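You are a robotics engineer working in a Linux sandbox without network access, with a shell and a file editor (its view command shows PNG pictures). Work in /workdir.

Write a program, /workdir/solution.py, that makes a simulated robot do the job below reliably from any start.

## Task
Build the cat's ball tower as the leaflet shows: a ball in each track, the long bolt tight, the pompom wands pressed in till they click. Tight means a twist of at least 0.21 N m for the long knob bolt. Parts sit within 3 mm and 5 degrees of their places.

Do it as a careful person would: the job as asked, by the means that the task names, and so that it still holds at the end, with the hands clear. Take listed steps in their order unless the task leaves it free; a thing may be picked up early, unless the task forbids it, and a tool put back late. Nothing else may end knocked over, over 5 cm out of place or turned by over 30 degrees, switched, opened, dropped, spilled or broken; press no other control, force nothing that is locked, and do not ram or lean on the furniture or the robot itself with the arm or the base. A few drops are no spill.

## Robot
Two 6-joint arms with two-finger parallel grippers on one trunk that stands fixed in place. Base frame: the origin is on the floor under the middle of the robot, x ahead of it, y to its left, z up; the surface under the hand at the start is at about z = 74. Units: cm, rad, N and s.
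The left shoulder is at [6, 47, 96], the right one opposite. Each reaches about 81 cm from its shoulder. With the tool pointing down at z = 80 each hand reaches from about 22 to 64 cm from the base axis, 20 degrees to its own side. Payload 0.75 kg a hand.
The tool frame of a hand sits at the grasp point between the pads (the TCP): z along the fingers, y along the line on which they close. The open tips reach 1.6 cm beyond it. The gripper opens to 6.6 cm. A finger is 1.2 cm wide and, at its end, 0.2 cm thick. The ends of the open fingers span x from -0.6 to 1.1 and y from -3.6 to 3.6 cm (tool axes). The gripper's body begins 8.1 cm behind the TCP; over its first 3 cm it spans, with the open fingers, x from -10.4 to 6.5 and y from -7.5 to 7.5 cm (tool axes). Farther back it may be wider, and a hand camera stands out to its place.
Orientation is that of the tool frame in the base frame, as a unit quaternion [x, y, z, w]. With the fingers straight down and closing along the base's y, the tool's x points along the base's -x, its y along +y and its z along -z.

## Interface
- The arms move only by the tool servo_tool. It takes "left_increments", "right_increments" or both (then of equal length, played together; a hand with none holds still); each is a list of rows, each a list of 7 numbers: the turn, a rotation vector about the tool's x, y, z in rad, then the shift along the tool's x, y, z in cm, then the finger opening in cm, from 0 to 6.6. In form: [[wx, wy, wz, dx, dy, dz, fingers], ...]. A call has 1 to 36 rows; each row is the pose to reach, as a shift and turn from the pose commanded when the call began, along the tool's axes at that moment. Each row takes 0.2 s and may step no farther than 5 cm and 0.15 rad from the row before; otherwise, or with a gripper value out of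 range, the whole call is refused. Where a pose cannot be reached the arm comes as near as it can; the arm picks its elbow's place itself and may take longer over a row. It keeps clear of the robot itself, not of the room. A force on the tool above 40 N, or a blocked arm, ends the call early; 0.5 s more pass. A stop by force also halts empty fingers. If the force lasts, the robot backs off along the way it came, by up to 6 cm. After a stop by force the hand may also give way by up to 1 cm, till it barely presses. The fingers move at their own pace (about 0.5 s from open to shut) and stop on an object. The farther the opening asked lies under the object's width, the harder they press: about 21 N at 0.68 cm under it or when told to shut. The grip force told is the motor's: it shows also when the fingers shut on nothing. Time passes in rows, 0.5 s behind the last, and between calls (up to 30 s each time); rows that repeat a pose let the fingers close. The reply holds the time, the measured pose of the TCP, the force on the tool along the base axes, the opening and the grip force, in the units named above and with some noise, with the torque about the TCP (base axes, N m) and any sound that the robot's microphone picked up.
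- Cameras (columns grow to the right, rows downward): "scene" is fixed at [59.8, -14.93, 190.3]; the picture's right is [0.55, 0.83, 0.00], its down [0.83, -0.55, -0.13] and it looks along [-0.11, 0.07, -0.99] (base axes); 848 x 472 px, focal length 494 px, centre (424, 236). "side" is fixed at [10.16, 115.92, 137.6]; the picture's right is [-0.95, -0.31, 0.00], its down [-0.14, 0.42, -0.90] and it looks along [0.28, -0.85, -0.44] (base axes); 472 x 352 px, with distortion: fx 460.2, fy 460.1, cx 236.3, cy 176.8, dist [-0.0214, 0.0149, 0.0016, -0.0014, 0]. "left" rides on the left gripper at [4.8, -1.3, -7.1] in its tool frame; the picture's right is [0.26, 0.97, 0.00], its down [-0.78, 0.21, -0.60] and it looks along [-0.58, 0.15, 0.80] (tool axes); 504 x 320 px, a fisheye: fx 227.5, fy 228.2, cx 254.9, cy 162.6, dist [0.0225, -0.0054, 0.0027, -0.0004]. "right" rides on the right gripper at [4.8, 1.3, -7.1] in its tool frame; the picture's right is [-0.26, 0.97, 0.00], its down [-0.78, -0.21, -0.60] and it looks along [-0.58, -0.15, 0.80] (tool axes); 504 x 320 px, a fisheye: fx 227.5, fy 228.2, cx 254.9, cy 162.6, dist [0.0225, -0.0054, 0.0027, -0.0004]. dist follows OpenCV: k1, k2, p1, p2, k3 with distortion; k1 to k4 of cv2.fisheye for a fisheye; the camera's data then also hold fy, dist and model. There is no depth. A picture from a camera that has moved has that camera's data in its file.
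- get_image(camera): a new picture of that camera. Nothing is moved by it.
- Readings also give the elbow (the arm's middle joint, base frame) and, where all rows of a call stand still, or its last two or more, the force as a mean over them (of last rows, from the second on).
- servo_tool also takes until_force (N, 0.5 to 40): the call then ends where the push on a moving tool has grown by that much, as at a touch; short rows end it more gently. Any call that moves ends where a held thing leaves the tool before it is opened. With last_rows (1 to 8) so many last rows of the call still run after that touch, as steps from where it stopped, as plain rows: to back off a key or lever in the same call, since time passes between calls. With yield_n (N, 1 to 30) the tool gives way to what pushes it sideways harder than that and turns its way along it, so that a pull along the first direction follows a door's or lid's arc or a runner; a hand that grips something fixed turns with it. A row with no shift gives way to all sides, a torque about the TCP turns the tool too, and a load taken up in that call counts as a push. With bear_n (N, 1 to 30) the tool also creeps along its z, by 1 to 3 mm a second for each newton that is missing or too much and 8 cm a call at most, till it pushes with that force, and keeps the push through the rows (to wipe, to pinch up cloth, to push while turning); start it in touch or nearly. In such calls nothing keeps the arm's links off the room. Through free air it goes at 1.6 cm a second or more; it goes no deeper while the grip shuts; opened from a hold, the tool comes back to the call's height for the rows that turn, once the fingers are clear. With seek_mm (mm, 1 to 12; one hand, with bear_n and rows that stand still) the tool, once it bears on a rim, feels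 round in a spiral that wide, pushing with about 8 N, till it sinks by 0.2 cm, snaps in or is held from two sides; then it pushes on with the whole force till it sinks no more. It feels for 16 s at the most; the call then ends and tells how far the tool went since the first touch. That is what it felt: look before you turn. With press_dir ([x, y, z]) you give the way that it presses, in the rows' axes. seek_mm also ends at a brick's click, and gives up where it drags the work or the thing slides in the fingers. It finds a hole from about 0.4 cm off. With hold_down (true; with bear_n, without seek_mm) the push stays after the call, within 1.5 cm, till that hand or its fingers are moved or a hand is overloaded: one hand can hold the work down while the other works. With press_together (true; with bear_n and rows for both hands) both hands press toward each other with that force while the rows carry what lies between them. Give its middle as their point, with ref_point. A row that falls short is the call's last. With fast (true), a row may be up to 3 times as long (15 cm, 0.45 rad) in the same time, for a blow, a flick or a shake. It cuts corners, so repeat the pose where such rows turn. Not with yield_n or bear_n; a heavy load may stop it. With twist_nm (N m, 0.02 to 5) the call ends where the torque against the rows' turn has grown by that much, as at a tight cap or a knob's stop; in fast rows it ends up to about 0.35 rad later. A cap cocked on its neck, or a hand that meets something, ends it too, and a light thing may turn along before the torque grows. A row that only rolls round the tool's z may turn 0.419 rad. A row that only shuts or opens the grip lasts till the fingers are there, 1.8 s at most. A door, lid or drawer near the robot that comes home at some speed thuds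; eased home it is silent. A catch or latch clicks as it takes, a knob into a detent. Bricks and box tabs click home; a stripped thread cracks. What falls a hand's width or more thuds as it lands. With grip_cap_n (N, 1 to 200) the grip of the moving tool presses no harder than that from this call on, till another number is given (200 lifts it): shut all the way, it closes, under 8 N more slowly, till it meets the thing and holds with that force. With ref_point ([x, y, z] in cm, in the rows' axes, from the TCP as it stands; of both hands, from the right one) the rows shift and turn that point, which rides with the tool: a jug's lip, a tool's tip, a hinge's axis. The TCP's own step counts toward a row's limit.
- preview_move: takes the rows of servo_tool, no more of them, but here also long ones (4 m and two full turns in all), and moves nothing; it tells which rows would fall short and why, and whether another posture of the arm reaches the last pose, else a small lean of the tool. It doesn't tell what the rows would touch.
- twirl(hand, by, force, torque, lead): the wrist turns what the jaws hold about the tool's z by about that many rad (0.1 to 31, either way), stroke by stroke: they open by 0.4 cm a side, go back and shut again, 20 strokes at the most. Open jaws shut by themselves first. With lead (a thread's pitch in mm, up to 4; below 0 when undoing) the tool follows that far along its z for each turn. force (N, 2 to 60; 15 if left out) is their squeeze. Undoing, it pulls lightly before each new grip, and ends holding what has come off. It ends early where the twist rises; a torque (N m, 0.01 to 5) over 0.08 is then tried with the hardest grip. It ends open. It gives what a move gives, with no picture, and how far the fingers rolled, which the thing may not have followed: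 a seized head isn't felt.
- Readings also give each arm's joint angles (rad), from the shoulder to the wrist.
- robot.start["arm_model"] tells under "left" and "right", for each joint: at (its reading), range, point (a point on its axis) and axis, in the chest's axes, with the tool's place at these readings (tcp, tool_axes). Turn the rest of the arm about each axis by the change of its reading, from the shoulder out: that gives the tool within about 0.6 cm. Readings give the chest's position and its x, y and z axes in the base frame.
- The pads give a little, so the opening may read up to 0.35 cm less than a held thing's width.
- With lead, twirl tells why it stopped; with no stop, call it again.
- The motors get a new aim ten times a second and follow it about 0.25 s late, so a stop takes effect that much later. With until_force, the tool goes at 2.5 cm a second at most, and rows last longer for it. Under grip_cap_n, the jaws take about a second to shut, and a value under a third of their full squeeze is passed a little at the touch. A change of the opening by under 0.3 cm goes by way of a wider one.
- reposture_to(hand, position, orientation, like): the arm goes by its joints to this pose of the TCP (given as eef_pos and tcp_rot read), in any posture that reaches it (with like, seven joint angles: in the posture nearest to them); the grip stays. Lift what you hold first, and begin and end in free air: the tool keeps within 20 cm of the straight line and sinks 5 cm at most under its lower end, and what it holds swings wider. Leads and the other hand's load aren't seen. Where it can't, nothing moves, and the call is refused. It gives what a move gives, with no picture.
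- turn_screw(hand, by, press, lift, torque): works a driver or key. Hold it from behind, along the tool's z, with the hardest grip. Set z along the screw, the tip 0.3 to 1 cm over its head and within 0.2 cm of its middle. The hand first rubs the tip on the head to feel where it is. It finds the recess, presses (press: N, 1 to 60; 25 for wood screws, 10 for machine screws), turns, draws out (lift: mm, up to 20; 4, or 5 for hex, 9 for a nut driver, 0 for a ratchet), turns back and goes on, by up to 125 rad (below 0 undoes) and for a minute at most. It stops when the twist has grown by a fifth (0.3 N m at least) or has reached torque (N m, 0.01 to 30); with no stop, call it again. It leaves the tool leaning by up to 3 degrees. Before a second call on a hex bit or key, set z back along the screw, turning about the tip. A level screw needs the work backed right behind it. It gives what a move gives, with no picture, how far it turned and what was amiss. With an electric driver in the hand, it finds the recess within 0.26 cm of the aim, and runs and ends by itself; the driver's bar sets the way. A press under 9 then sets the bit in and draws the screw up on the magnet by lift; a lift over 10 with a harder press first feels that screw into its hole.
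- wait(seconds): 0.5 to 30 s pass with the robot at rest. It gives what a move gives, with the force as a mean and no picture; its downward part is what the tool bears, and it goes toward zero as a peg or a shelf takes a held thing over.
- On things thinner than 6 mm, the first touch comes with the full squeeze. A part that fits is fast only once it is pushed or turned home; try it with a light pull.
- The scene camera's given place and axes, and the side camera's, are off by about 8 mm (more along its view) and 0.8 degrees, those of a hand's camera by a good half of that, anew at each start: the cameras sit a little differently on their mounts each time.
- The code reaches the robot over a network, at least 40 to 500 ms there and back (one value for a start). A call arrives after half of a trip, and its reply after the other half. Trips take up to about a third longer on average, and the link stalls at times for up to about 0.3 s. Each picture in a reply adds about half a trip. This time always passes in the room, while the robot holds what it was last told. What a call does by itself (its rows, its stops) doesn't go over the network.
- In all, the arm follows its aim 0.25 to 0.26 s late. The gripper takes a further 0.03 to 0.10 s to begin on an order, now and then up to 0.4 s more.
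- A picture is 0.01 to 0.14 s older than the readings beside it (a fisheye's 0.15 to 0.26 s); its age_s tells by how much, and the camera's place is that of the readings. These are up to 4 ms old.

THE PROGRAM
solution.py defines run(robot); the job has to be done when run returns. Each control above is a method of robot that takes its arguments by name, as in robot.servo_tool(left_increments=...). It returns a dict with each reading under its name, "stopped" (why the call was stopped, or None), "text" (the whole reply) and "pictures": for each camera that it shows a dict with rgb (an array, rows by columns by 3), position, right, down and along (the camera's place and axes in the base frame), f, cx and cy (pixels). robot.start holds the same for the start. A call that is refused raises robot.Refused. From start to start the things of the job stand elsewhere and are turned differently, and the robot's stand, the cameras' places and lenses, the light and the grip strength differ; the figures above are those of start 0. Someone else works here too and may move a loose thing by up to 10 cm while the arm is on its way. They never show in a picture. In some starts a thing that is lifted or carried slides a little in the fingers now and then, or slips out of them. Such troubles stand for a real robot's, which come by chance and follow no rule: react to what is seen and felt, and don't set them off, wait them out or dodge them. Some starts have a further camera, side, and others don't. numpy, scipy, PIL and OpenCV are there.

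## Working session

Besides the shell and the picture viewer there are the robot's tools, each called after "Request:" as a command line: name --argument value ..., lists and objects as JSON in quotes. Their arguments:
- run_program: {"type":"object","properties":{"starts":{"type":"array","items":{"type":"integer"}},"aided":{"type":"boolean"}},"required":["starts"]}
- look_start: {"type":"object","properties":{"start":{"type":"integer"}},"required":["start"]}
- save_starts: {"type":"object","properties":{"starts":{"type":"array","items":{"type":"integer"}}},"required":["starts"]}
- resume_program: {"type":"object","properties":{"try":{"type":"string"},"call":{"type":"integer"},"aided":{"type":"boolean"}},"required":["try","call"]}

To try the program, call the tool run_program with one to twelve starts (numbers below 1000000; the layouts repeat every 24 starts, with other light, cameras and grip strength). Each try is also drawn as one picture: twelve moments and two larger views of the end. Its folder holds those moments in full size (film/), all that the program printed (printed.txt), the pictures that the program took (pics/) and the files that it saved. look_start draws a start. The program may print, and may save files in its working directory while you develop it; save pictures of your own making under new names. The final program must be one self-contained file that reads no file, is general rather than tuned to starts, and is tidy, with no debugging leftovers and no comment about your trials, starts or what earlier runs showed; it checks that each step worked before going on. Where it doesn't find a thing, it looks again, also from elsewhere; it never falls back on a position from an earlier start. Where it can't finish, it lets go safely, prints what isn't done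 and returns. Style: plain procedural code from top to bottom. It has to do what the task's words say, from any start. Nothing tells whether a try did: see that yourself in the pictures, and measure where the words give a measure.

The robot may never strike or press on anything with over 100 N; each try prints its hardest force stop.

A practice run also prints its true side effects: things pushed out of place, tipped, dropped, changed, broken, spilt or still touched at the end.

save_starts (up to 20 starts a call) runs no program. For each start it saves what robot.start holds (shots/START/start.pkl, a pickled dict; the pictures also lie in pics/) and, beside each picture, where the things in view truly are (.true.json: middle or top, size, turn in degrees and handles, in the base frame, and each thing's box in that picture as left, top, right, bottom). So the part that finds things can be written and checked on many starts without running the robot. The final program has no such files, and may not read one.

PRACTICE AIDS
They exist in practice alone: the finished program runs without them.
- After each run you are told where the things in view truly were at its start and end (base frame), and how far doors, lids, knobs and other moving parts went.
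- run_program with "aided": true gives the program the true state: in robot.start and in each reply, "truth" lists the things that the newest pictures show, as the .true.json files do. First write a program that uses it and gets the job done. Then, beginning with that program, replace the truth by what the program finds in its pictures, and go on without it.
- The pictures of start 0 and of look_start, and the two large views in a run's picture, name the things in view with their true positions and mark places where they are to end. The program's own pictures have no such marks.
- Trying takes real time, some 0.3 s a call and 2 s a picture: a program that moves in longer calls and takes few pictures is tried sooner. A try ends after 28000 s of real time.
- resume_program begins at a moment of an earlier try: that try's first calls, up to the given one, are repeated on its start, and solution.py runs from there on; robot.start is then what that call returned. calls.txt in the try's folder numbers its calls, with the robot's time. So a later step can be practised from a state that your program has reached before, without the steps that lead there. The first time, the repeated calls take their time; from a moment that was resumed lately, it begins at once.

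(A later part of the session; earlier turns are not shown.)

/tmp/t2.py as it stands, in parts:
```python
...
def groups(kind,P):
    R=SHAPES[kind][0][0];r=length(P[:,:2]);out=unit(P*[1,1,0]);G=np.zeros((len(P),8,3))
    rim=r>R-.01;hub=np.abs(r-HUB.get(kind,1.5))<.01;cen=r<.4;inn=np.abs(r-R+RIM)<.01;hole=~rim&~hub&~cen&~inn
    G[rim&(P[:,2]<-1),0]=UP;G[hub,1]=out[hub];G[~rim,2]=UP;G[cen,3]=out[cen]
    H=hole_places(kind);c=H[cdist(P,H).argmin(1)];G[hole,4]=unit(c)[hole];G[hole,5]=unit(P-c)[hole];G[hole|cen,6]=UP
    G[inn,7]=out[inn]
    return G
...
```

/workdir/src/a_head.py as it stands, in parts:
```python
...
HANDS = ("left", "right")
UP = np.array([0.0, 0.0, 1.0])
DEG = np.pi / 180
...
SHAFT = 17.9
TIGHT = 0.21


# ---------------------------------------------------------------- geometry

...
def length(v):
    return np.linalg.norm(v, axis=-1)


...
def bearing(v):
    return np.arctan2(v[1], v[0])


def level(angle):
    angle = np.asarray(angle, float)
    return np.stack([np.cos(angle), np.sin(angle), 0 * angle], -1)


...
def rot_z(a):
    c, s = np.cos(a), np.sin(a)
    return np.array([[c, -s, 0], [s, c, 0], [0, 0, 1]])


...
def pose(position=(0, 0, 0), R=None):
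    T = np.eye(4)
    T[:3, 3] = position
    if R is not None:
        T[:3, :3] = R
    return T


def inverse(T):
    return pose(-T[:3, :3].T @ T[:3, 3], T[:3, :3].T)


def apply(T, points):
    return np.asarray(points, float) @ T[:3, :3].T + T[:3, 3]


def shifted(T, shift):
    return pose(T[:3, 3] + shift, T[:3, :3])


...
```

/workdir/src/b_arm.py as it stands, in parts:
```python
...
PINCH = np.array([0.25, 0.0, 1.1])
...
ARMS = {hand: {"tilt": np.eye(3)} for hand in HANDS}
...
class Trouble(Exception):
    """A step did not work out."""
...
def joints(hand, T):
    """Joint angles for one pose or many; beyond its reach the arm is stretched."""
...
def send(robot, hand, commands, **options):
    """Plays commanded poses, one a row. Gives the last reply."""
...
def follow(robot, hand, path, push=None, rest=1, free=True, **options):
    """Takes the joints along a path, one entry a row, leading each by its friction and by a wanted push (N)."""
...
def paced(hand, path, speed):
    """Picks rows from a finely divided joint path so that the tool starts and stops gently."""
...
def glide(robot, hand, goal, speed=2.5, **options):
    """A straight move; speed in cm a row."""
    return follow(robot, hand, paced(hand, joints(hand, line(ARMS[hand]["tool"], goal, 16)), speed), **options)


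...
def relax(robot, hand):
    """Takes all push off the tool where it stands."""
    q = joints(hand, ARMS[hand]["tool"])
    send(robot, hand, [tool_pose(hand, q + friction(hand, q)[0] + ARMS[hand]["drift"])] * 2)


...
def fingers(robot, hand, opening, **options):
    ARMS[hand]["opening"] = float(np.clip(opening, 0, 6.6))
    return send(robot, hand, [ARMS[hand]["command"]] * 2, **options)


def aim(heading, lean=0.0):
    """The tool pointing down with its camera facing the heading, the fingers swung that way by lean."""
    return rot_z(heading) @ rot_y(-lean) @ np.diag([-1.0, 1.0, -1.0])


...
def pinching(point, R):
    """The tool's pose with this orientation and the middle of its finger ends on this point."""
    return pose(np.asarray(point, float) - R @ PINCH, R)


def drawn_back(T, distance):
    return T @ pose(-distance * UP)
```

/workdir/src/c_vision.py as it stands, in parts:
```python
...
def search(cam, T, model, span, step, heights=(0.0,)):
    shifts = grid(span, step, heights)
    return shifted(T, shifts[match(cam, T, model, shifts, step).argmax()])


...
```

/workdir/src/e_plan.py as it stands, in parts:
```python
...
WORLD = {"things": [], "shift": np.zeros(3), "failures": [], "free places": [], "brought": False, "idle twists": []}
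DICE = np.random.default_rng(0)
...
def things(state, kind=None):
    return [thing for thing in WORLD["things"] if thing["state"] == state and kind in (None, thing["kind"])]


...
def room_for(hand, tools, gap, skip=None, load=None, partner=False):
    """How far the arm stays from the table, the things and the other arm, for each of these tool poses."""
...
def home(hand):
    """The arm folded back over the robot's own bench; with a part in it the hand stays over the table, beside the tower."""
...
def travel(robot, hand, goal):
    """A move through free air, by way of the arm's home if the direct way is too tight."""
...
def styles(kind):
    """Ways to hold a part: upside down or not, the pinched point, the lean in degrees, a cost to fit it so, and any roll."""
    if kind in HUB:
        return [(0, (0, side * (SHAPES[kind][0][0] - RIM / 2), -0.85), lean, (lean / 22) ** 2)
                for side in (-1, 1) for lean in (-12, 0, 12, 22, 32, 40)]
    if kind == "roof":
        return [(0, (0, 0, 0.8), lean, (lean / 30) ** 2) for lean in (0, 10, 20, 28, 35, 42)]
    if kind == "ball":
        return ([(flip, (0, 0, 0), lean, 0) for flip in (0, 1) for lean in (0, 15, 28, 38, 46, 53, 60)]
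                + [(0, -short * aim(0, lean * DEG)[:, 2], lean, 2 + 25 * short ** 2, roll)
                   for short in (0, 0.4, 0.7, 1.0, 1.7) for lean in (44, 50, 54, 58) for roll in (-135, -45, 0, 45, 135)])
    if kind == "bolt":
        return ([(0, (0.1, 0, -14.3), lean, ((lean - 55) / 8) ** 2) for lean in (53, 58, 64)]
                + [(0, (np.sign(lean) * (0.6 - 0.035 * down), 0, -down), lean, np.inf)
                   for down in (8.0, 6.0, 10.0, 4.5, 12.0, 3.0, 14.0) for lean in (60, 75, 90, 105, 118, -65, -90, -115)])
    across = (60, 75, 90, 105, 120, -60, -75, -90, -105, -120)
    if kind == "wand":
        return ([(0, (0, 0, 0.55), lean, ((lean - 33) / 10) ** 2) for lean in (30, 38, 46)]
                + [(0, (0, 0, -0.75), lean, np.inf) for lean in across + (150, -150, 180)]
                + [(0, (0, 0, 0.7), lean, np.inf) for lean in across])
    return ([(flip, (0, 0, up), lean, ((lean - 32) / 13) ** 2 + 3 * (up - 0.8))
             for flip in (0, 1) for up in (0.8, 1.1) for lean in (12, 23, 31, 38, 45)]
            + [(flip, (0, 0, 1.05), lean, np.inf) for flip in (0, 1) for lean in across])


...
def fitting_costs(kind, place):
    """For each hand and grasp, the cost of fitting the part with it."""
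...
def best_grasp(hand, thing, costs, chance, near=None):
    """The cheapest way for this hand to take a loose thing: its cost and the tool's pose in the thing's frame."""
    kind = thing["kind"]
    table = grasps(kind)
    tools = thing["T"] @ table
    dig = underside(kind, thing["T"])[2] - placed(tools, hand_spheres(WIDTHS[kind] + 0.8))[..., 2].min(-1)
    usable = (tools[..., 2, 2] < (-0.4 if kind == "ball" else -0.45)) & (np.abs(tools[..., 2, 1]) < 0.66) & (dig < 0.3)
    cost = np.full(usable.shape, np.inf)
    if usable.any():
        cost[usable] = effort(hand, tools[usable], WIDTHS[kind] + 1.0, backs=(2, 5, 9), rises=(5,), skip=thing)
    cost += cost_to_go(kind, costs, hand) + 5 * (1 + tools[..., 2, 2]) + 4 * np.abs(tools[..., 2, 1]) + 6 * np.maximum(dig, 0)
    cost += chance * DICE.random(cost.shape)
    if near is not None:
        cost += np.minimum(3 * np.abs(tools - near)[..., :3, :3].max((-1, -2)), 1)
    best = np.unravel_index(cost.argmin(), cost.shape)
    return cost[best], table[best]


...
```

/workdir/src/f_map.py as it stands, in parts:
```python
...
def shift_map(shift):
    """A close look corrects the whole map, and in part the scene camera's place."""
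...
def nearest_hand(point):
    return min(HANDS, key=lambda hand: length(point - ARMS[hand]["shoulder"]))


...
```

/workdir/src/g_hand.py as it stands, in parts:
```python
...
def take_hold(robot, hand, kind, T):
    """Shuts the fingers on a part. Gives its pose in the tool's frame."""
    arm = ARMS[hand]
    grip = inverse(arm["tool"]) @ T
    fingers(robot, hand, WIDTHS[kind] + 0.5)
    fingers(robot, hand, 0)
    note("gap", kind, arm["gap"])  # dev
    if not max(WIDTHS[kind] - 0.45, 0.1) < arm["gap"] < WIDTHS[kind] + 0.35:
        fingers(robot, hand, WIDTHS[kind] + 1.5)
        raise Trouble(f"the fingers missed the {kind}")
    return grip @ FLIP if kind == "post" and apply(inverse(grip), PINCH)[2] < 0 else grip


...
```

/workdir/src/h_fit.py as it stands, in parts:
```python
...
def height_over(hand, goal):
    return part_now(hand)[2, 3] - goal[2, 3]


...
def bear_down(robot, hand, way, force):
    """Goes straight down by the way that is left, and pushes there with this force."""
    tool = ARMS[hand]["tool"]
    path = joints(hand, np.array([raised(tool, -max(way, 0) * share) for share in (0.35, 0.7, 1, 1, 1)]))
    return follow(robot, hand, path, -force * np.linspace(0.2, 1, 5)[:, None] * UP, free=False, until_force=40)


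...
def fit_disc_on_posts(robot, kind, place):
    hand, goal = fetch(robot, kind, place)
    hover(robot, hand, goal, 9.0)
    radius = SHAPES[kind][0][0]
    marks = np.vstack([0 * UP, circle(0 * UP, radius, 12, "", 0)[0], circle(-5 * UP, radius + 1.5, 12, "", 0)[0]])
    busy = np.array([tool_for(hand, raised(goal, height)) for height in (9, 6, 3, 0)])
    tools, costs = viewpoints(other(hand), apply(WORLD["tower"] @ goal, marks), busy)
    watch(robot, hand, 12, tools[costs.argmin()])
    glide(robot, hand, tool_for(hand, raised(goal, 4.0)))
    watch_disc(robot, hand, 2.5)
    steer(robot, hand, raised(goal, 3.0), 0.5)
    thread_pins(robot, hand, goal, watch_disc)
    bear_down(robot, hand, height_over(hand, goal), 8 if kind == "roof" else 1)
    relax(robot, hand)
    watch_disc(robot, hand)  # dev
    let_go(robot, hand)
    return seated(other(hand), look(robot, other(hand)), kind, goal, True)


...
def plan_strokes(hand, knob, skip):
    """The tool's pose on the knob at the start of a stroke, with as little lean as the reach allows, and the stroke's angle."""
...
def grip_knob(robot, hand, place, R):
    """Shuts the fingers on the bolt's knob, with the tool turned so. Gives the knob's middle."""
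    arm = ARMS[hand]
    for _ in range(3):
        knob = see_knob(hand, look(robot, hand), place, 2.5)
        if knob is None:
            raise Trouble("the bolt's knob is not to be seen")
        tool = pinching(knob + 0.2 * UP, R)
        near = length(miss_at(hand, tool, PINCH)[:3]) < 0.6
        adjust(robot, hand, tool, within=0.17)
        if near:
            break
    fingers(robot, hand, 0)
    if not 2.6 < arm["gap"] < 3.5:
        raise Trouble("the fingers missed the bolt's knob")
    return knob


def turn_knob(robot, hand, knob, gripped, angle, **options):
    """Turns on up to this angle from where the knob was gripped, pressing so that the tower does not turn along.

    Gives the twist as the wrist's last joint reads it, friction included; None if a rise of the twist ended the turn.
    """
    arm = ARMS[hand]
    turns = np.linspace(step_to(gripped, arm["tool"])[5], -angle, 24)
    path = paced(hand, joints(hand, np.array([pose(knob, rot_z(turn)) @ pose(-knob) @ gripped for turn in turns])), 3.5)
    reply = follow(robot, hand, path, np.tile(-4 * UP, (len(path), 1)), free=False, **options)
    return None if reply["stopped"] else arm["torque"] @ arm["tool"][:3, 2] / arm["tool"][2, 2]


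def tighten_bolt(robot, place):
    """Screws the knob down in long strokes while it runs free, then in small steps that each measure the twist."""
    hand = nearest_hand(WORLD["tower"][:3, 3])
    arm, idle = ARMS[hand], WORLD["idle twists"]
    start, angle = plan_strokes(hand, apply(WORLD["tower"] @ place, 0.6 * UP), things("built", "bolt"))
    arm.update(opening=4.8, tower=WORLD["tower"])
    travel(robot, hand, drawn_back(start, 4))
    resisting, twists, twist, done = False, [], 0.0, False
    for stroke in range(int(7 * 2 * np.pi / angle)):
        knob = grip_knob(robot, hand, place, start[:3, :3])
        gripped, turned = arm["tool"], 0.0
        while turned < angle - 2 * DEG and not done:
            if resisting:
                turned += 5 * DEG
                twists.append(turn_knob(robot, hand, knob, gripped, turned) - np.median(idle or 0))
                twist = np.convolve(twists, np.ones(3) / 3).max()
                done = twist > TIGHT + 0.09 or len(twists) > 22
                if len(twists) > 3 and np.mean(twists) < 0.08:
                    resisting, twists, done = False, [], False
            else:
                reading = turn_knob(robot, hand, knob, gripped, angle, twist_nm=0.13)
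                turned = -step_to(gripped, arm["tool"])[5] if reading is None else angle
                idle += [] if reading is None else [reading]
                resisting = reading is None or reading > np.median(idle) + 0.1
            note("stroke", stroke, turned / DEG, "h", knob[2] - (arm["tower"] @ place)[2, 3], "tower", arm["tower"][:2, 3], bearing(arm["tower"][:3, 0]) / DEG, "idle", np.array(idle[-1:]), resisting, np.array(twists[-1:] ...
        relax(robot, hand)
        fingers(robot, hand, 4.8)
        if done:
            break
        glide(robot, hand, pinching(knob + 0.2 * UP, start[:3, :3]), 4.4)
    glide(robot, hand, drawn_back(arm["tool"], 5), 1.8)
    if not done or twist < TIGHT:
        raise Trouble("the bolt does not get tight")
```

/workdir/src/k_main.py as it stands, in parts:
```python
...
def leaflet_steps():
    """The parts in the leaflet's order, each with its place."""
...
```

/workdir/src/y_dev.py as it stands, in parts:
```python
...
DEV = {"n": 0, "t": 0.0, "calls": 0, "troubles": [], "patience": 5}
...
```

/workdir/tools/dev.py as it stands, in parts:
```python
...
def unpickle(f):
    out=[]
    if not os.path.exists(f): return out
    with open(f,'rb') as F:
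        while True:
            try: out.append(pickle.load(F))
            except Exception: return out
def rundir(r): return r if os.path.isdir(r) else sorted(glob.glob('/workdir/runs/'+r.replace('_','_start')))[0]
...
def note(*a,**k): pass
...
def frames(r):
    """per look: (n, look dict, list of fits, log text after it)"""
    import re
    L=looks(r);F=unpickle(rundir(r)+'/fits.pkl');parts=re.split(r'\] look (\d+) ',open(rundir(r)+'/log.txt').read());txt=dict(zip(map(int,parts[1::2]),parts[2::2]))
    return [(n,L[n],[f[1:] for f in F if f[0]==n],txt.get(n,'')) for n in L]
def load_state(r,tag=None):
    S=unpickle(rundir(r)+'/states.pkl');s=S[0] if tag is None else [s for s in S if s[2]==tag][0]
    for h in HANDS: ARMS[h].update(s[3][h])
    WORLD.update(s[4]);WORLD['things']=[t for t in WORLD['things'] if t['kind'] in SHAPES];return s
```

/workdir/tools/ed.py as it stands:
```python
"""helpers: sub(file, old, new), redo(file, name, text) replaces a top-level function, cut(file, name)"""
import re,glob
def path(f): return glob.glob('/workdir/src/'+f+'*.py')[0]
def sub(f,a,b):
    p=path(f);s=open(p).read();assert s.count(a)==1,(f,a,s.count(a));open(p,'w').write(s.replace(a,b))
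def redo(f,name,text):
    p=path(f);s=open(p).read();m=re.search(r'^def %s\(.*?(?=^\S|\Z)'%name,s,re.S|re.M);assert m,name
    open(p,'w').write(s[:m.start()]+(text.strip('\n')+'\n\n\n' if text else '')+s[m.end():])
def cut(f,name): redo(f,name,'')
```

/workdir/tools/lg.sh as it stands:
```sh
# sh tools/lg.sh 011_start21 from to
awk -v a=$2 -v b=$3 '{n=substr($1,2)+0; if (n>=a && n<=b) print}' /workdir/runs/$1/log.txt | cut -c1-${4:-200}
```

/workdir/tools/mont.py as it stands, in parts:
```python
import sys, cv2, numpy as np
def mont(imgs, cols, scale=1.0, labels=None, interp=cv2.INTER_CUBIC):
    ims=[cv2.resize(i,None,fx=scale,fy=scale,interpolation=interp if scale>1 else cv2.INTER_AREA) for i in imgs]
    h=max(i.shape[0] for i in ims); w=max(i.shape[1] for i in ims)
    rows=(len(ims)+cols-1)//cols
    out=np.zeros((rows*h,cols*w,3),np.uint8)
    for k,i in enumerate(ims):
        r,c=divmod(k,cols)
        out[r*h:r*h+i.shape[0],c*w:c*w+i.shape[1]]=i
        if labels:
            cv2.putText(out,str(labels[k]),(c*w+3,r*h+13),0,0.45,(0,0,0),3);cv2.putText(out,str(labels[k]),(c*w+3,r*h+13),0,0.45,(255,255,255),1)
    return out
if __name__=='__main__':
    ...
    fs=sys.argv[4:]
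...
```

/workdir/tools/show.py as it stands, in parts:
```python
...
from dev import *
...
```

```bash
cd /workdir && cat > tools/t.py <<'E'
from dev import *
import re
for r in ['015_57','015_66','015_53','015_49']:
    print('==',r)
    out=[]
    for l in open(rundir(r)+'/log.txt'):
        m=re.search(r'stroke (\d+) (\S+) h (\S+) tower \[.*?\] (\S+) idle \[(.*?)\] (\w+) \[(.*?)\] (\S+) \[(.*)\]',l)
        if m:
            g=m.groups()
            out.append((f"\n{g[0]}: h{g[2]} y{g[3]} " if not out or g[0]!=prev else "")+(f"i{g[4]}" if not g[6] else f"t{g[6]}")+"("+g[8].replace('.0','').replace(' ','')+")"); prev=g[0]
    s=' '.join(out).split('\n')
    print(' | '.join(s[:15 if r=='015_49' else None]))
E
python3 tools/t.py | cut -c1-2500
```

```text
== 015_57
 | 0: h0.3 y-0.42 i0.02(-89,-91,63)  | 1: h0.75 y-0.1 i0.1(-89,-91,-29)  | 2: h0.53 y-0.13 i0.03(-89,-91,-121)  | 3: h0.1 y-0.13 i0.05(-89,-91,148)  | 4: h0.3 y-0.15 i0.04(-89,-91,58)  | 5: h0.47 y-0.15 i0.03(-89,-91,-32)  | 6: h0.47 y-0.03 i0.02(-89,-91,-121)  | 7: h0.47 y-0.03 i0.01(-89,-91,149)  | 8: h0.47 y-0.03 i0.05(-89,-91,59)  | 9: h0.1 y0.08 i0.08(-89,-91,-31)  | 10: h-0.1 y0.01 i0.05(-89,-91,-122)  | 11: h-0.1 y0.09 i0.06(-89,-91,148)  | 12: h0.1 y0.08 i-0.02(-89,-91,59)  | 13: h0.35 y0.03 i-0.01(-89,-91,-31)  | 14: h0.28 y-0.03 i0.08(-89,-91,-121)  | 15: h0.3 y0.02 i0.28(-89,-92,150)  | 16: h0.3 y-0.75 t0.25(-89,-92,146) t0.3(-89,-92,141) t0.38(-89,-92,137)
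== 015_66
 | 0: h0.1 y-1.47 i0.08(-90,150,81)  | 1: h0.3 y-1.47 i0.02(-90,150,-9)  | 2: h0.1 y-1.5 i0.04(-90,150,-98)  | 3: h0.3 y-1.59 i0.05(-90,150,173)  | 4: h0.1 y-1.58 i0.05(-90,150,83)  | 5: h0.1 y-1.59 i0.03(-90,150,-6)  | 6: h0.1 y-1.8 i0.11(-90,150,-96)  | 7: h-0.1 y-1.84 i0.08(-90,150,175)  | 8: h-0.1 y-1.81 i0.04(-90,150,85)  | 9: h-0.1 y-1.79 i0.04(-90,150,-5)  | 10: h0.1 y-1.78 i0.03(-90,150,-94)  | 11: h-0.1 y-1.8 i0.07(-90,150,176)  | 12: h-0.1 y-1.81 i0.06(-90,150,86)  | 13: h0.1 y-1.86 i0.05(-90,150,-4)  | 14: h-0.1 y-1.81 i0.05(-91,150,-80) t-0.03(-91,150,-84) t0.01(-91,150,-89) t-0.(-91,150,-94)  | 15: h-0.1 y-2.16 i0.05(-91,150,-99) i0.05(-91,149,-171) t0.08(-91,149,-176) t0.08(-91,148,180) t0.09(-91,148,175)  | 16: h-0.1 y-3.59 t0.09(-91,148,170) t0.07(-91,148,165) t0.15(-91,148,161) t0.13(-91,147,156) t0.15(-91,147,151) t0.16(-91,147,146) t0.16(-91,147,141) t0.18(-91,146,136) t0.21(-91,146,131) t0.2(-91,146,127) t0.21(-91,146,122) t0.13(-91,145,117) t0.22(-91,145,113) t0.27(-91,145,108) t0.31(-91,144,103) t0.33(-91,144,98)
== 015_53
 | 0: h0.4 y60.62 i0.08(89,-151)  | 1: h0.4 y60.29 i0.07(89,-151)  | 2: h0.35 y60.33 i0.11(89,-151)  | 3: h0.3 y60.38 i0.11(89,-151)  | 4: h0.35 y60.39 i0.03(89,-151)  | 5: h0.42 y60.21 i0.13(89,-151)  | 6: h0.28 y60.35 i0.04(89,-151)  | 7: h0.35 y60.36 i0.17(89,-151)  | 8: h0.2 y60.26 i-0.03(89,-151)  | 9: h0.28 y60.25 i0.05(89,-151)  | 10: h0.2 y60.24 i0.03(89,-151)  | 11: h0.15 y60.28 i0.1(88,-151)  | 12: h0.15 y60.37 i0.12(88,-151)  | 13: h0.05 y60.35 i0.01(88,-151)  | 14: h0.22 y60.29 i0.05(88,-151)  | 15: h0.05 y60.26 i0.09(88,-152)  | 16: h0.0 y59.67 i0.09(88,-152) t0.08(88,-152) t0.14(88,-152) t0.13(88,-152) t0.25(88,-153) t0.39(88,-153) t0.26(87,-155) t0.4(87,-155)
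== 015_49
 | 0: h-0.1 y-1.18 i-0.1(-90,30)  | 1: h-0.1 y-1.48 i-0.17(-90,30)  | 2: h-0.1 y-0.95 i-0.19(-90,30)  | 3: h-0.1 y-1.38 i-0.21(-90,30)  | 4: h-0.1 y-1.17 i-0.18(-90,30)  | 5: h-0.17 y-1.05 i-0.22(-90,30)  | 6: h-0.17 y-1.03 i-0.15(-90,30)  | 7: h-0.17 y-1.4 i-0.26(-90,27)  | 8: h-0.17 y-4.45 i-0.2(-90,27)  | 9: h-0.1 y-5.21 i-0.23(-90,27)  | 10: h-0.17 y-5.02 i-0.26(-90,27)  | 11: h-0.1 y-5.03 i-0.04(-90,27)  | 12: h-0.1 y-4.88 t0.17(-90,27) t0.03(-90,27) t0.2(-90,27) t0.13(-90,27) t0.16(-90,27) t0.13(-90,27) t0.05(-90,27) t0.21(-90,27) t0.15(-90,27) t0.05(-90,27) t0.08(-90,27) t0.07(-90,27) t0.03(-90,27) t0.06(-90,27)  | 13: h-0.1 y-5.03 t0.03(-90,27) t0.08(-90,27) t0.24(-90,27) t0.14(-90,27) t0.19(-90,27) t0.12(-90,27) t0.06(-90,27) t0.12(-90,27) t0.1(-90,27) 
```

```bash
cd /workdir && cat > tools/t.py <<'E'
from dev import *
for r in ['015_49','015_56','015_57','015_66','015_53','015_52']:
    s=load_state(r,'tighten')
    place=[t for t in things('built','bolt')][0]['place']
    hand=nearest_hand(WORLD['tower'][:3,3]);knob=apply(WORLD['tower']@place,.6*UP)
    start,angle=plan_strokes(hand,knob,things('built','bolt'))
    turns=np.linspace(0,-angle,15)
    q=joints(hand,np.array([pose(knob, rot_z(turn)) @ pose(-knob) @ start for turn in turns]))
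    d=np.diff(q,axis=0)/(angle/14)
    print(r,hand,'lean',round(np.arccos(-start[2,2])/DEG),'angle',round(angle/DEG),'dist',round(length((knob-ARMS[hand]['shoulder'])[:2])),'\n rate start',d[0],'mid',d[7],'end',d[-1],'q end',q[-1])
E
python3 tools/t.py
```

```text
015_49 right lean 35 angle 70 dist 65 
 rate start [ 0.16 -0.55  1.01 -0.44 -0.88  0.92] mid [ 0.22  0.02 -0.06 -0.85  0.06  1.5 ] end [ 0.17  0.54 -1.02 -0.47  0.89  0.98] q end [ 0.89  0.88  0.61 -0.36  1.23  0.77]
015_56 right lean 15 angle 90 dist 58 
 rate start [ 0.07 -0.24  0.44 -0.19 -0.39  1.02] mid [ 0.1   0.02 -0.03 -0.29  0.03  1.12] end [ 0.07  0.24 -0.44 -0.19  0.39  1.  ] q end [ 0.76  0.8   0.69 -0.24  1.52  0.86]
015_57 right lean 0 angle 90 dist 52 
 rate start [-0.    0.01 -0.01 -0.    0.01  1.  ] mid [-0. -0.  0. -0. -0.  1.] end [-0.   -0.01  0.01 -0.   -0.01  1.  ] q end [ 0.54  0.65  0.94 -0.07  1.56  0.81]
015_66 right lean 0 angle 90 dist 51 
 rate start [-0.    0.01 -0.01 -0.    0.    1.  ] mid [-0. -0.  0. -0. -0.  1.] end [-0.   -0.01  0.01 -0.   -0.    1.  ] q end [0.42 0.56 1.1  0.01 1.49 0.78]
015_53 right lean 15 angle 90 dist 58 
 rate start [ 0.07 -0.23  0.41 -0.19 -0.38  1.01] mid [ 0.1   0.01 -0.03 -0.29  0.03  1.13] end [ 0.07  0.22 -0.41 -0.19  0.38  1.02] q end [ 0.75  0.77  0.74 -0.18  1.5   0.85]
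015_52 right lean 0 angle 90 dist 46 
 rate start [-0.    0.01 -0.01  0.    0.    1.  ] mid [-0.01 -0.    0.   -0.   -0.    0.99] end [-0.   -0.01  0.01 -0.   -0.    1.  ] q end [ 0.54  0.37  1.4  -0.16  1.37  0.88]
```

```bash
cd /workdir && cat > tools/t.py <<'E'
import sys; sys.path.insert(0,'tools')
from ed import *
redo('h','turn_knob','''def turn_about(robot, hand, centre, angle):
    """Turns the tool about the upright through a point, pressing so that the tower does not turn along."""
    tools = [pose(centre, rot_z(turn)) @ pose(-centre) @ ARMS[hand]["tool"] for turn in np.linspace(0, angle, 24)]
    path = paced(hand, joints(hand, np.array(tools)), 3.5)
    follow(robot, hand, path, np.tile(-4.5 * UP, (len(path), 1)), free=False)


def read_twist(robot, hand):
    """The twist at the end of a stroke, beyond what the wrist's friction showed there while the bolt ran free."""
    arm, idle, readings = ARMS[hand], WORLD["idle twists"], []
    for again in range(3):
        if again:
            send(robot, hand, [arm["command"]])
        readings.append(arm["torque"] @ arm["tool"][:3, 2] / arm["tool"][2, 2])
        twist = np.mean(readings) - np.median(idle or readings)
        if twist < 0.12 or len(idle) < 3:
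            idle += readings
            return np.clip(twist, 0, 0.12)
    note("readings", np.array(readings) - np.median(idle))  # dev
    return twist
''')
redo('h','tighten_bolt','''def tighten_bolt(robot, place):
    """Screws the knob down in strokes that all end in one posture, shorter ones as the twist rises."""
    hand = nearest_hand(WORLD["tower"][:3, 3])
    arm = ARMS[hand]
    start, longest = plan_strokes(hand, apply(WORLD["tower"] @ place, 0.6 * UP), things("built", "bolt"))
    arm.update(opening=4.8, tower=WORLD["tower"])
    travel(robot, hand, drawn_back(start, 4))
    R, angle, twist, tight = start[:3, :3], longest, 0.0, False
    for _ in range(int(7 * 2 * np.pi / longest)):
        knob = grip_knob(robot, hand, place, R)
        turn_about(robot, hand, knob, -angle)
        before, twist = twist, read_twist(robot, hand)
        note("stroke", _, angle / DEG, "h", knob[2] - (arm["tower"] @ place)[2, 3], "tower", arm["tower"][:2, 3], bearing(arm["tower"][:3, 0]) / DEG, "idle", np.array(WORLD["idle twists"][-1:]), twist, arm["force"], [t["yaw"] for t in DEV.get("truth") or [] if t["name"] in ("long knob bolt", "tower roof", "ball tower base")])  # dev
        relax(robot, hand)
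        fingers(robot, hand, 4.8, grip_cap_n=200)
        tight = twist > TIGHT + 0.1 or min(before, twist) > TIGHT + 0.01
        if tight:
            break
        angle = np.clip((TIGHT + 0.13 - twist) / TWIST_RISE, 22 * DEG, longest)
        R = rot_z(angle - longest) @ start[:3, :3]
        glide(robot, hand, pinching(knob + 0.2 * UP, R), 4.4)
    glide(robot, hand, drawn_back(arm["tool"], 5), 1.8)
    if not tight:
        raise Trouble("the bolt does not get tight")
''')
sub('h','''    fingers(robot, hand, 0)
    if not 2.6 < arm["gap"] < 3.5:''','''    fingers(robot, hand, 0, grip_cap_n=23)
    if not 2.6 < arm["gap"] < 3.5:''')
sub('h','''"""Shuts the fingers on the bolt's knob, with the tool turned so. Gives the knob's middle."""''','''"""Shuts the fingers on the bolt's knob, lightly enough to slip before the thread suffers. Gives the knob's middle."""''')
sub('a','TIGHT = 0.21\n','TIGHT = 0.21\n# By how much the bolt\'s twist grows once the knob bears, in N m a rad.\nTWIST_RISE = 0.17\n')
sub('h','''    bear_down(robot, hand, height_over(hand, goal), 8 if kind == "roof" else 1)
    relax(robot, hand)
''','''    bear_down(robot, hand, height_over(hand, goal), 8 if kind == "roof" else 1)
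    if kind == "roof":
        # The pins have play, and the knob will drag the roof the other way.
        turn_about(robot, hand, ARMS[hand]["tower"][:3, 3], 2 * DEG)
    relax(robot, hand)
''')
E
python3 tools/t.py; sh tools/lg.sh 015_start51 112 131 170; sh tools/lg.sh 015_start70 110 126 170
```

```text
[112 188s] look 33 right
[112 188s]   fit post q 0.82 [ 51.06 -22.85  78.73] axis [0.03 0.02 1.  ] [ 0.01 -0.03 -0.   -1.51  0.7   0.03]
[112 188s]   grip [-0.2   0.06  0.82] [-0.46 -0.   -0.89]
[112 188s]   fit tower q 0.9 [ 52.17 -20.71  76.78] axis [0. 0. 1.] [-0.   -0.   -0.01 -0.15  0.07  0.23]
[112 188s]   tilt right [1.69 2.57 0.01]
[112 188s]    part post foot [-1.26 -2.14 -0.41] axis [1.8  0.89] yaw -39.87 F [-5.1 -2.4  4.3]
[112 188s] threaded post 0
[117 195s] look 34 right
[117 195s]   fit tower q 0.91 [ 52.14 -20.73  76.76] axis [0. 0. 1.] [-0.03 -0.03 -0.03 -0.1   0.08 -0.43]
[117 195s]   tilt right [1.78 2.48 0.02]
[117 195s]   fit post q 0.81 [-1.16 -2.    1.4 ] axis [ 0. -0.  1.] [ 0.04  0.08 -0.1   0.13  0.05 -0.  ]
[117 195s]   fit post q 0.8 [-1.27 -2.23  1.69] axis [-0.01 -0.03  1.  ] [-0.07 -0.15 -0.71  1.7  -0.34 -9.07]
[117 195s] seat post [ 0.04  0.08 -0.1 ] 0.0 0.14 0.81
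[117 195s] STATE 3
[119 200s] look 35 scene
[119 200s]   fit tower q 0.79 [ 52.38 -20.01  76.92] axis [ 0. -0.  1.] 
[119 200s] survey {'base': [], 'wide': [69], 'narrow': [81], 'roof': [87], 'ball': [91, 91, 91], 'wand': [93, 91, 87], 'bolt': [81], 'post': [93, 93, 93, 89, 88]} 0
[119 200s]   rank [67.05 -3.28 76.22] right 22.65 100
[119 200s] pick ball right [67.05 -3.28 76.22] -12.27 lean 50.0 z 1.09 
[121 214s] look 36 right
[121 214s]   fit ball q 0.91 [66.6  -3.71 76.67] axis [ 0. -0.  1.] [-0.2  -0.18  0.45  0.    0.   -0.  ]
[121 214s]   fit ball q 0.91 [66.6  -3.71 76.67] axis [ 0. -0.  1.] [-0.45 -0.43  0.45  0.    0.   -0.  ]
[123 218s] look 37 right
[123 218s]   fit ball q 0.84 [66.68 -3.14 77.  ] axis [ 0. -0.  1.] [-0.17 -0.18  0.33  0.    0.   -0.  ]
[123 218s]   fit ball q 0.84 [66.68 -3.14 77.  ] axis [ 0. -0.  1.] [ 0.08  0.57  0.33  0.    0.   -0.  ]
[124 221s] trim [ 0.1   0.03  0.15  0.03 -0.22 -0.  ]
[125 221s] look 38 right
[125 221s]   fit ball q 0.88 [66.57 -3.43 77.15] axis [ 0. -0.  1.] [-0.11 -0.29  0.15  0.    0.   -0.  ]
[126 223s] trim [ 0.05 -0.03  0.05  0.01 -0.34 -0.16]
[128 226s] gap ball 0.0
[129 227s] TROUBLE the fingers missed the ball 
[114 177s] look 34 right
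[114 177s]   fit tower q 0.86 [ 52.19 -20.96  76.73] axis [-0. -0.  1.] [-0.11  0.04  0.05  0.12 -0.01 -0.24]
[114 177s]   tilt right [ 0.58  1.49 -0.01]
[114 177s]   fit post q 0.85 [-1.16 -1.95  1.45] axis [0.   0.01 1.  ] [ 0.04  0.13 -0.05 -0.58  0.18  0.  ]
[114 177s]   fit post q 0.77 [-1.25 -2.12  1.78] axis [0.   0.01 1.  ] [-0.05 -0.05 -0.62 -0.69  0.23  0.33]
[114 177s] seat post [ 0.04  0.13 -0.05] 0.08 0.61 0.85
[114 177s] STATE 3
[116 182s] look 35 scene
[116 182s]   fit tower q 0.94 [ 52.4  -21.06  77.37] axis [-0. -0.  1.] 
[116 182s] survey {'base': [], 'wide': [79], 'narrow': [89], 'roof': [89], 'ball': [91, 91, 91], 'wand': [93, 92, 91], 'bolt': [74], 'post': [93, 93, 91, 90, 90, 89]} 0
[116 182s]   rank [66.3  -4.85 76.2 ] right 17.37 100
[116 182s] pick ball right [66.3  -4.85 76.2 ] -11.74 lean 44.0 z 0.29 
[118 196s] look 36 right
[118 196s]   fit ball q 0.89 [66.38 -4.63 76.32] axis [-0.  0.  1.] [-0.16 -0.03  0.12 -0.   -0.    0.  ]
[118 196s]   fit ball q 0.89 [66.38 -4.63 76.32] axis [-0.  0.  1.] [ 0.09  0.22  0.12 -0.   -0.    0.  ]
[119 199s] trim [-0.07  0.2  -0.23  0.44  0.16  0.22]
[120 199s] look 37 right
[120 199s]   fit ball q 0.89 [66.24 -4.77 76.55] axis [-0.  0.  1.] [-0.15 -0.14  0.23 -0.   -0.   -0.  ]
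[121 201s] trim [-0.14 -0.04 -0.14 -0.15  0.15 -0.27]
[122 202s] trim [-0.01 -0.03  0.05  0.15 -0.66 -0.27]
[124 204s] gap ball 0.0
[125 206s] TROUBLE the fingers missed the ball 
```

```bash
cd /workdir && for s in 51 60 70 66 69 56 57 61 64 49 52 53; do echo "== $s"; grep "pick ball\|gap ball" runs/015_start$s/log.txt | head -6 | cut -c1-100 | paste - -; done; cat tools/mv.py; python3 tools/show.py 3 0.8 015_51:37,38 015_70:36,37 015_60:38,39
```

```text
== 51
[119 200s] pick ball right [67.05 -3.28 76.22] -12.27 lean 50.0 z 1.09 	[128 226s] gap ball 0.0
[133 236s] pick ball right [50.12 -3.67 76.24] -0.45 lean 28.0 z 0.0 	[140 259s] gap ball 3.42
[356 568s] pick ball left [68.56  3.97 76.21] -4.35 lean 58.0 z 0.9 	[361 588s] pick ball right [38.51 -1.14 76.23] -0.21 lean 15.0 z 0.0 
== 60
[122 217s] pick ball left [66.66  6.8  76.19] -2.32 lean 44.0 z 1.22 	[130 246s] gap ball 0.0
[136 260s] pick ball left [69.65  4.37 76.17] -20.0 lean 	[148 295s] gap ball 0.0
[154 311s] pick ball left [70.46  1.22 76.17] -20.0 lean 	[159 336s] pick ball left [70.42  1.19 76.17] -20.0 lean 
== 70
[116 182s] pick ball right [66.3  -4.85 76.2 ] -11.74 lean 44.0 z 0.29 	[124 204s] gap ball 0.0
[129 214s] pick ball left [69.94  1.68 76.19] -20.0 lean 	[134 236s] pick ball left [70.15  1.81 76.19] -20.0 lean 
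[138 255s] pick ball left [70.3   1.86 76.19] -20.0 lean 	[142 275s] pick ball left [70.36  1.9  76.19] -20.0 lean 
== 66
[127 250s] pick ball right [66.87 -7.59 76.19] -3.32 lean 46.0 z 0.0 	[135 275s] gap ball 3.43
[304 590s] pick ball right [55.73 -7.29 76.17] -0.52 lean 28.0 z 0.0 	[312 614s] gap ball 3.43
[496 986s] pick ball right [ 34.26 -24.17  76.16] -0.21 lean 0.0 z 0.0 	[504 1007s] gap ball 3.43
== 69
[175 297s] pick ball right [62.64 -0.52 76.21] -2.77 lean 44.0 z 0.0 	[183 319s] gap ball 3.43
[493 813s] pick ball left [55.89  3.19 76.24] -1.09 lean 38.0 z 0.0 	[500 831s] gap ball 3.43
== 56
[112 187s] pick ball left [64.6   7.11 76.22] -1.73 lean 38.0 z 0.0 	[120 212s] gap ball 3.43
[378 616s] pick ball left [42.29 12.57 76.23] -0.72 lean 0.0 z 0.0 	[385 639s] gap ball 3.43
[584 968s] pick ball right [ 38.6  -15.32  76.16] -0.37 lean 15.0 z 0.0 	[591 986s] gap ball 3.43
== 57
[204 365s] pick ball right [52.37 -0.63 76.21] -0.56 lean 28.0 z 0.0 	[211 392s] gap ball 3.41
[482 775s] pick ball right [45.78 -4.11 76.19] -0.25 lean 15.0 z 0.0 	[490 798s] gap ball 3.41
[681 1136s] pick ball right [33.76 -9.34 76.18] -0.19 lean 0.0 z 0.0 	[689 1153s] gap ball 3.41
== 61
[122 198s] pick ball right [60.49 -9.53 76.19] -0.66 lean 38.0 z 0.0 	[132 225s] gap ball 3.42
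[331 534s] pick ball right [46.28 -5.02 76.19] -0.21 lean 15.0 z 0.0 	[342 558s] gap ball 3.42
[586 998s] pick ball right [38.92 -6.55 76.19] -0.2 lean 0.0 z 0.0 	[593 1015s] gap ball 3.42
== 64
[123 188s] pick ball left [57.15  3.28 76.21] -1.57 lean 28.0 z 0.0 	[130 210s] gap ball 3.42
[314 494s] pick ball left [50.9  28.71 76.18] -1.19 lean 0.0 z 0.0 	[325 516s] gap ball 3.42
[339 539s] gap ball 3.42	[524 825s] pick ball right [46.47  1.97 76.17] -0.32 lean 28.0 z 0.0 
== 49
[124 190s] pick ball left [63.45 17.32 76.22] -0.37 lean 28.0 z 0.0 	[131 211s] gap ball 3.42
[295 448s] pick ball left [44.15 14.53 76.2 ] -0.19 lean 0.0 z 0.0 	[302 471s] gap ball 3.42
[456 692s] pick ball right [34.95  3.3  76.16] -0.33 lean 15.0 z 0.0 	[463 708s] gap ball 3.42
== 52
[171 251s] pick ball right [ 40.43 -10.18  76.19] -0.22 lean 0.0 z 0.0 	[178 275s] gap ball 3.41
[355 542s] pick ball right [40.03  3.2  76.18] -0.31 lean 28.0 z 0.0 	[364 564s] gap ball 3.41
[557 890s] pick ball right [42.31 -3.93 76.18] -0.22 lean 15.0 z 0.0 	[565 909s] gap ball 3.41
== 53
[133 198s] pick ball left [61.53  6.03 76.21] -1.08 lean 38.0 z 0.0 	[141 221s] gap ball 3.42
[315 467s] pick ball right [ 27.04 -17.61  76.18] -0.35 lean 15.0 z 0.0 	[323 487s] gap ball 3.42
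[501 766s] pick ball right [ 33.87 -20.71  76.18] -0.23 lean 0.0 z 0.0 	[508 782s] gap ball 3.42
"""python3 tools/mv.py 011_8 from to [hand]"""
from dev import *
for c,name,k,cmd,r in unpickle(rundir(sys.argv[1])+'/moves.pkl'):
    if int(sys.argv[2])<=c<=int(sys.argv[3]):
        for h in HANDS:
            if h+'_increments' in k or h in sys.argv[4:]:
                print(c,h[0],len(k.get(h+'_increments',[])),np.array(r[h+'_eef_pos']),'q',np.array(r[h+'_joint angles'])[[0,1,3,4,5,6]],'F',r[h+'_contact_force'],'gap',r[h+'_finger_gap'],{a:b for a,b in r.items() if b and a in('stopped','heard','out of reach')})
```

View /workdir/v/a.png

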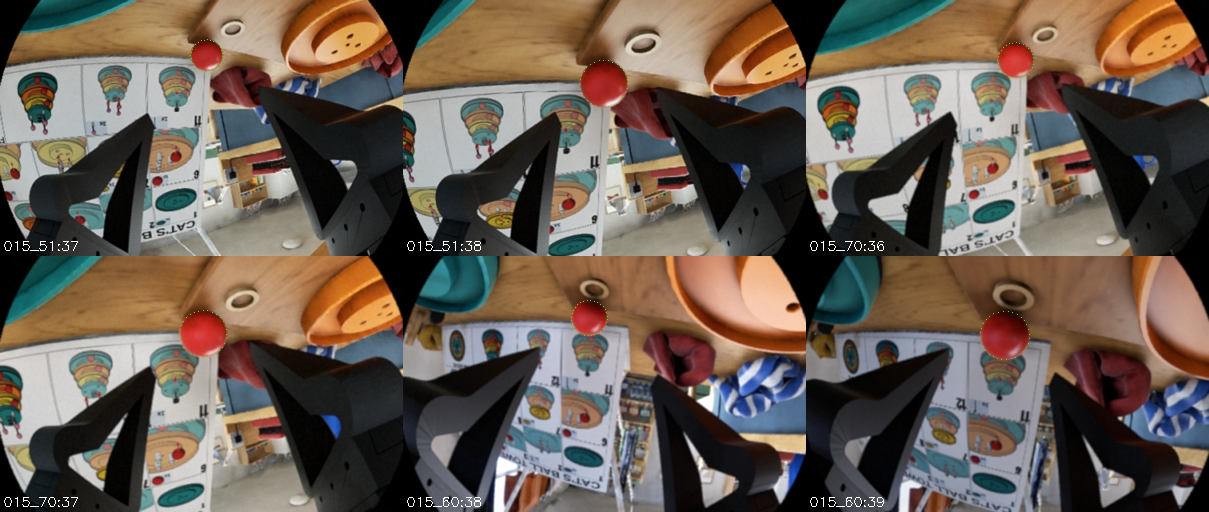

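```bash
cd /workdir && cat > tools/t.py <<'E'
from dev import *
import re
for s in (51,60,70,66,69,56,53,61):
    r=f'015_{s}'
    txt=open(rundir(r)+'/log.txt').read()
    M={m[0]:m for m in unpickle(rundir(r)+'/moves.pkl')}
    FR=frames(r)
    for c,g in re.findall(r'\[(\d+) \d+s\] gap ball (\S+)',txt)[:2]:
        c=int(c)
        n,L,F,_=[f for f in FR if f[1]['call']<c and f[1]['hand'] in HANDS][-1]
        h=L['hand'];T=[f for f in F if f[0]=='ball'][-1][1]
        def read(k):
            m=M[max(j for j in M if j<=k)][4];return pose(m[h+'_eef_pos'],Rotation.from_quat(m[h+'_tcp_rot']).as_matrix()),m
        A,_=read(L['call']);tilt=L['tool'][:3,:3]@A[:3,:3].T
        B,m=read(c-2);B[:3,:3]=tilt@B[:3,:3]
        after=''
        if float(g)>3:
            n2,L2,F2,_=[f for f in FR if f[1]['call']>c][0];after=apply(inverse(L2['tool']),F2[0][1][:3,3])
        print(r,c,g,h,'ball in tool',apply(inverse(B),T[:3,3]),'after',after,'lean',round(np.arccos(-B[2,2])/DEG),'yz',B[2,1].round(2),'q1',m[h+'_joint angles'][1],'F',m[h+'_contact_force'],'gap1',read(c-1)[1][h+'_finger_gap'])
E
python3 tools/t.py
```

```text
015_51 128 0.0 right ball in tool [ 0.19 -0.06  2.78] after  lean 44 yz 0.0 q1 1.182 F [-18.1, -12.5, 3.4] gap1 4.05
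015_51 140 3.42 right ball in tool [0.3  0.07 1.13] after [ 0.44 -0.01  1.12] lean 28 yz -0.01 q1 0.904 F [-9.6, -8.8, 3.6] gap1 4.06
015_60 130 0.0 left ball in tool [ 0.16 -0.05  2.73] after  lean 44 yz -0.0 q1 1.103 F [-16.4, 13.0, 5.0] gap1 4.1
015_60 148 0.0 left ball in tool [0.31 0.03 2.85] after  lean 58 yz -0.6 q1 1.21 F [-1.4, -2.0, 7.1] gap1 4.07
015_70 124 0.0 right ball in tool [ 0.22 -0.03  2.74] after  lean 43 yz 0.01 q1 1.138 F [-16.3, -11.0, 3.2] gap1 4.09
015_70 153 3.42 right ball in tool [0.26 0.   1.1 ] after [ 0.24 -0.03  0.98] lean 0 yz 0.0 q1 0.452 F [-2.8, -2.8, 3.5] gap1 4.09
015_66 135 3.43 right ball in tool [0.32 0.08 1.11] after [ 0.35 -0.01  1.04] lean 46 yz -0.0 q1 1.161 F [-17.3, -11.9, 3.9] gap1 4.06
015_66 312 3.43 right ball in tool [ 0.34 -0.03  1.09] after [0.37 0.01 0.95] lean 28 yz 0.01 q1 0.953 F [-13.3, -11.7, 2.9] gap1 4.12
015_69 183 3.43 right ball in tool [0.31 0.03 1.07] after [ 0.25 -0.01  0.84] lean 44 yz 0.0 q1 1.197 F [-15.1, -13.6, 4.3] gap1 4.06
015_69 500 3.43 left ball in tool [0.28 0.01 1.23] after [0.21 0.01 1.01] lean 38 yz -0.0 q1 1.009 F [-13.4, 12.2, 2.9] gap1 4.13
015_56 120 3.43 left ball in tool [ 0.37 -0.03  1.08] after [0.18 0.02 0.92] lean 38 yz -0.0 q1 1.175 F [-5.3, 3.0, 2.6] gap1 4.1
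015_56 385 3.43 left ball in tool [0.22 0.03 1.16] after [0.1  0.02 1.14] lean 0 yz -0.0 q1 0.775 F [0.9, -0.3, 3.4] gap1 4.14
015_53 141 3.42 left ball in tool [0.35 0.   1.15] after [0.26 0.01 0.97] lean 38 yz -0.0 q1 1.035 F [-6.6, 5.3, 3.4] gap1 4.1
015_53 323 3.42 right ball in tool [ 0.27 -0.09  1.03] after [0.34 0.01 0.76] lean 15 yz 0.01 q1 0.445 F [2.9, 1.1, 4.0] gap1 4.14
015_61 132 3.42 right ball in tool [ 0.29 -0.1   1.05] after [ 0.3  -0.02  1.02] lean 38 yz 0.0 q1 1.021 F [-9.9, -8.6, 2.8] gap1 4.16
015_61 342 3.42 right ball in tool [ 0.37 -0.07  1.12] after [ 0.4  -0.02  0.99] lean 15 yz -0.01 q1 0.86 F [-3.7, -4.7, 2.4] gap1 4.1
```

```bash
cd /workdir && cat > tools/t.py <<'E'
import sys; sys.path.insert(0,'tools')
from ed import *
sub('e','''                + [(0, -short * aim(0, lean * DEG)[:, 2], lean, 2 + 25 * short ** 2, roll)
                   for short in (0, 0.4, 0.7, 1.0, 1.7) for lean in (44, 50, 54, 58) for roll in (-135, -45, 0, 45, 135)])''',
'''                + [(0, -short * aim(0, lean * DEG)[:, 2], lean, 2, roll)
                   for short in (0, 0.3, 0.6, 1.7) for lean in (44, 49, 53, 57) for roll in (-150, -130, -45, -25, 0, 25, 45, 130, 150)])''')
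sub('e','''    cost += chance * DICE.random(cost.shape)
''','''    cost += chance * DICE.random(cost.shape)
    if kind == "ball":
        cost += 30 * length(table[..., :3, :3] @ PINCH + table[..., :3, 3]) ** 2
''')
E
python3 tools/t.py; cat > tools/t.py <<'E'
from dev import *
for r,p in (('015_51',[66.57,-3.43,77.15]),('015_51',[66.6,-3.71,76.67]),('015_70',[66.24,-4.77,76.55]),('015_60',[66.66,6.8,76.19])):
    s=load_state(r,3)
    for h in HANDS: ARMS[h]['tool']=home(h)
    th=min(things('loose','ball'),key=lambda t:length(t['T'][:3,3]-p));shift_map(p-th['T'][:3,3]);th['T'][:3,3]=p
    kind,place=leaflet_steps()[3];costs=fitting_costs(kind,place)
    for extra in (0,.5,1,1.5):
      for h in HANDS:
        t2=dict(th,T=shifted(th['T'],extra*level(bearing(p-ARMS[h]['shoulder']))));WORLD['things']=[t for t in WORLD['things'] if t is not th]
        t=time.time();c,g=best_grasp(h,t2,costs,0);T=t2['T']@g
        if np.isfinite(c): print(r,extra,h,round(c,1),'short',length(apply(g,PINCH)).round(1),'lean',round(np.arccos(-T[2,2])/DEG),'yz',T[2,1].round(2),joints(h,T),'room',room_for(h,T[None],4.6),round(time.time()-t,1))
E
python3 tools/t.py
```

```text
015_51 0 right 18.7 short 0.3 lean 49 yz 0.53 [ 0.66  1.21  0.7  -0.37  0.39  1.18] room [1.66] 0.2
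015_51 0.5 right 23.0 short 0.3 lean 53 yz 0.56 [ 0.66  1.21  0.74 -0.51  0.29  1.32] room [1.06] 0.1
015_51 1 right 33.8 short 0.6 lean 57 yz 0.59 [ 0.66  1.21  0.79 -0.82  0.2   1.63] room [0.44] 0.1
015_51 1.5 right 103.5 short 1.7 lean 53 yz -0.56 [ 0.56  1.21  0.7   0.61  0.38 -1.6 ] room [1.3] 0.1
015_51 0 right 19.3 short 0.3 lean 49 yz 0.53 [ 0.65  1.21  0.71 -0.37  0.37  1.18] room [1.23] 0.2
015_51 0.5 right 32.0 short 0.6 lean 53 yz 0.56 [ 0.66  1.2   0.78 -0.55  0.26  1.36] room [0.79] 0.1
015_51 1 right 44.1 short 0.6 lean 57 yz 0.35 [ 0.66  1.21  0.8  -0.86  0.19  1.32] room [0.03] 0.1
015_51 1.5 right 105.7 short 1.7 lean 49 yz 0.58 [0.61 1.21 0.69 0.1  0.37 2.07] room [1.29] 0.1
015_70 0 right 13.4 short 0.0 lean 46 yz 0.0 [ 0.59  1.2   0.71  0.14  0.42 -0.22] room [0.34] 0.3
015_70 0.5 right 19.1 short 0.3 lean 53 yz 0.34 [ 0.69  1.2   0.78 -0.88  0.38  1.47] room [0.72] 0.2
015_70 1 right 21.7 short 0.3 lean 49 yz -0.58 [ 0.64  1.21  0.72 -0.31  0.35 -1.91] room [0.78] 0.1
015_70 1.5 right 99.8 short 1.7 lean 49 yz 0.0 [ 0.54  1.2   0.69  0.54  0.46 -0.74] room [0.91] 0.1
015_60 0 left 13.3 short 0.0 lean 46 yz -0.0 [-0.64  1.2   0.73  0.45  0.47 -0.63] room [0.47] 0.3
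015_60 0.5 left 16.3 short 0.0 lean 49 yz -0.32 [-0.64  1.2   0.76  0.56  0.4  -1.17] room [1.11] 0.3
015_60 1 left 19.1 short 0.3 lean 49 yz -0.32 [-0.64  1.21  0.72  0.54  0.42 -1.14] room [1.41] 0.2
015_60 1.5 left 21.6 short 0.3 lean 53 yz -0.34 [-0.65  1.21  0.76  0.74  0.35 -1.34] room [0.74] 0.2
```

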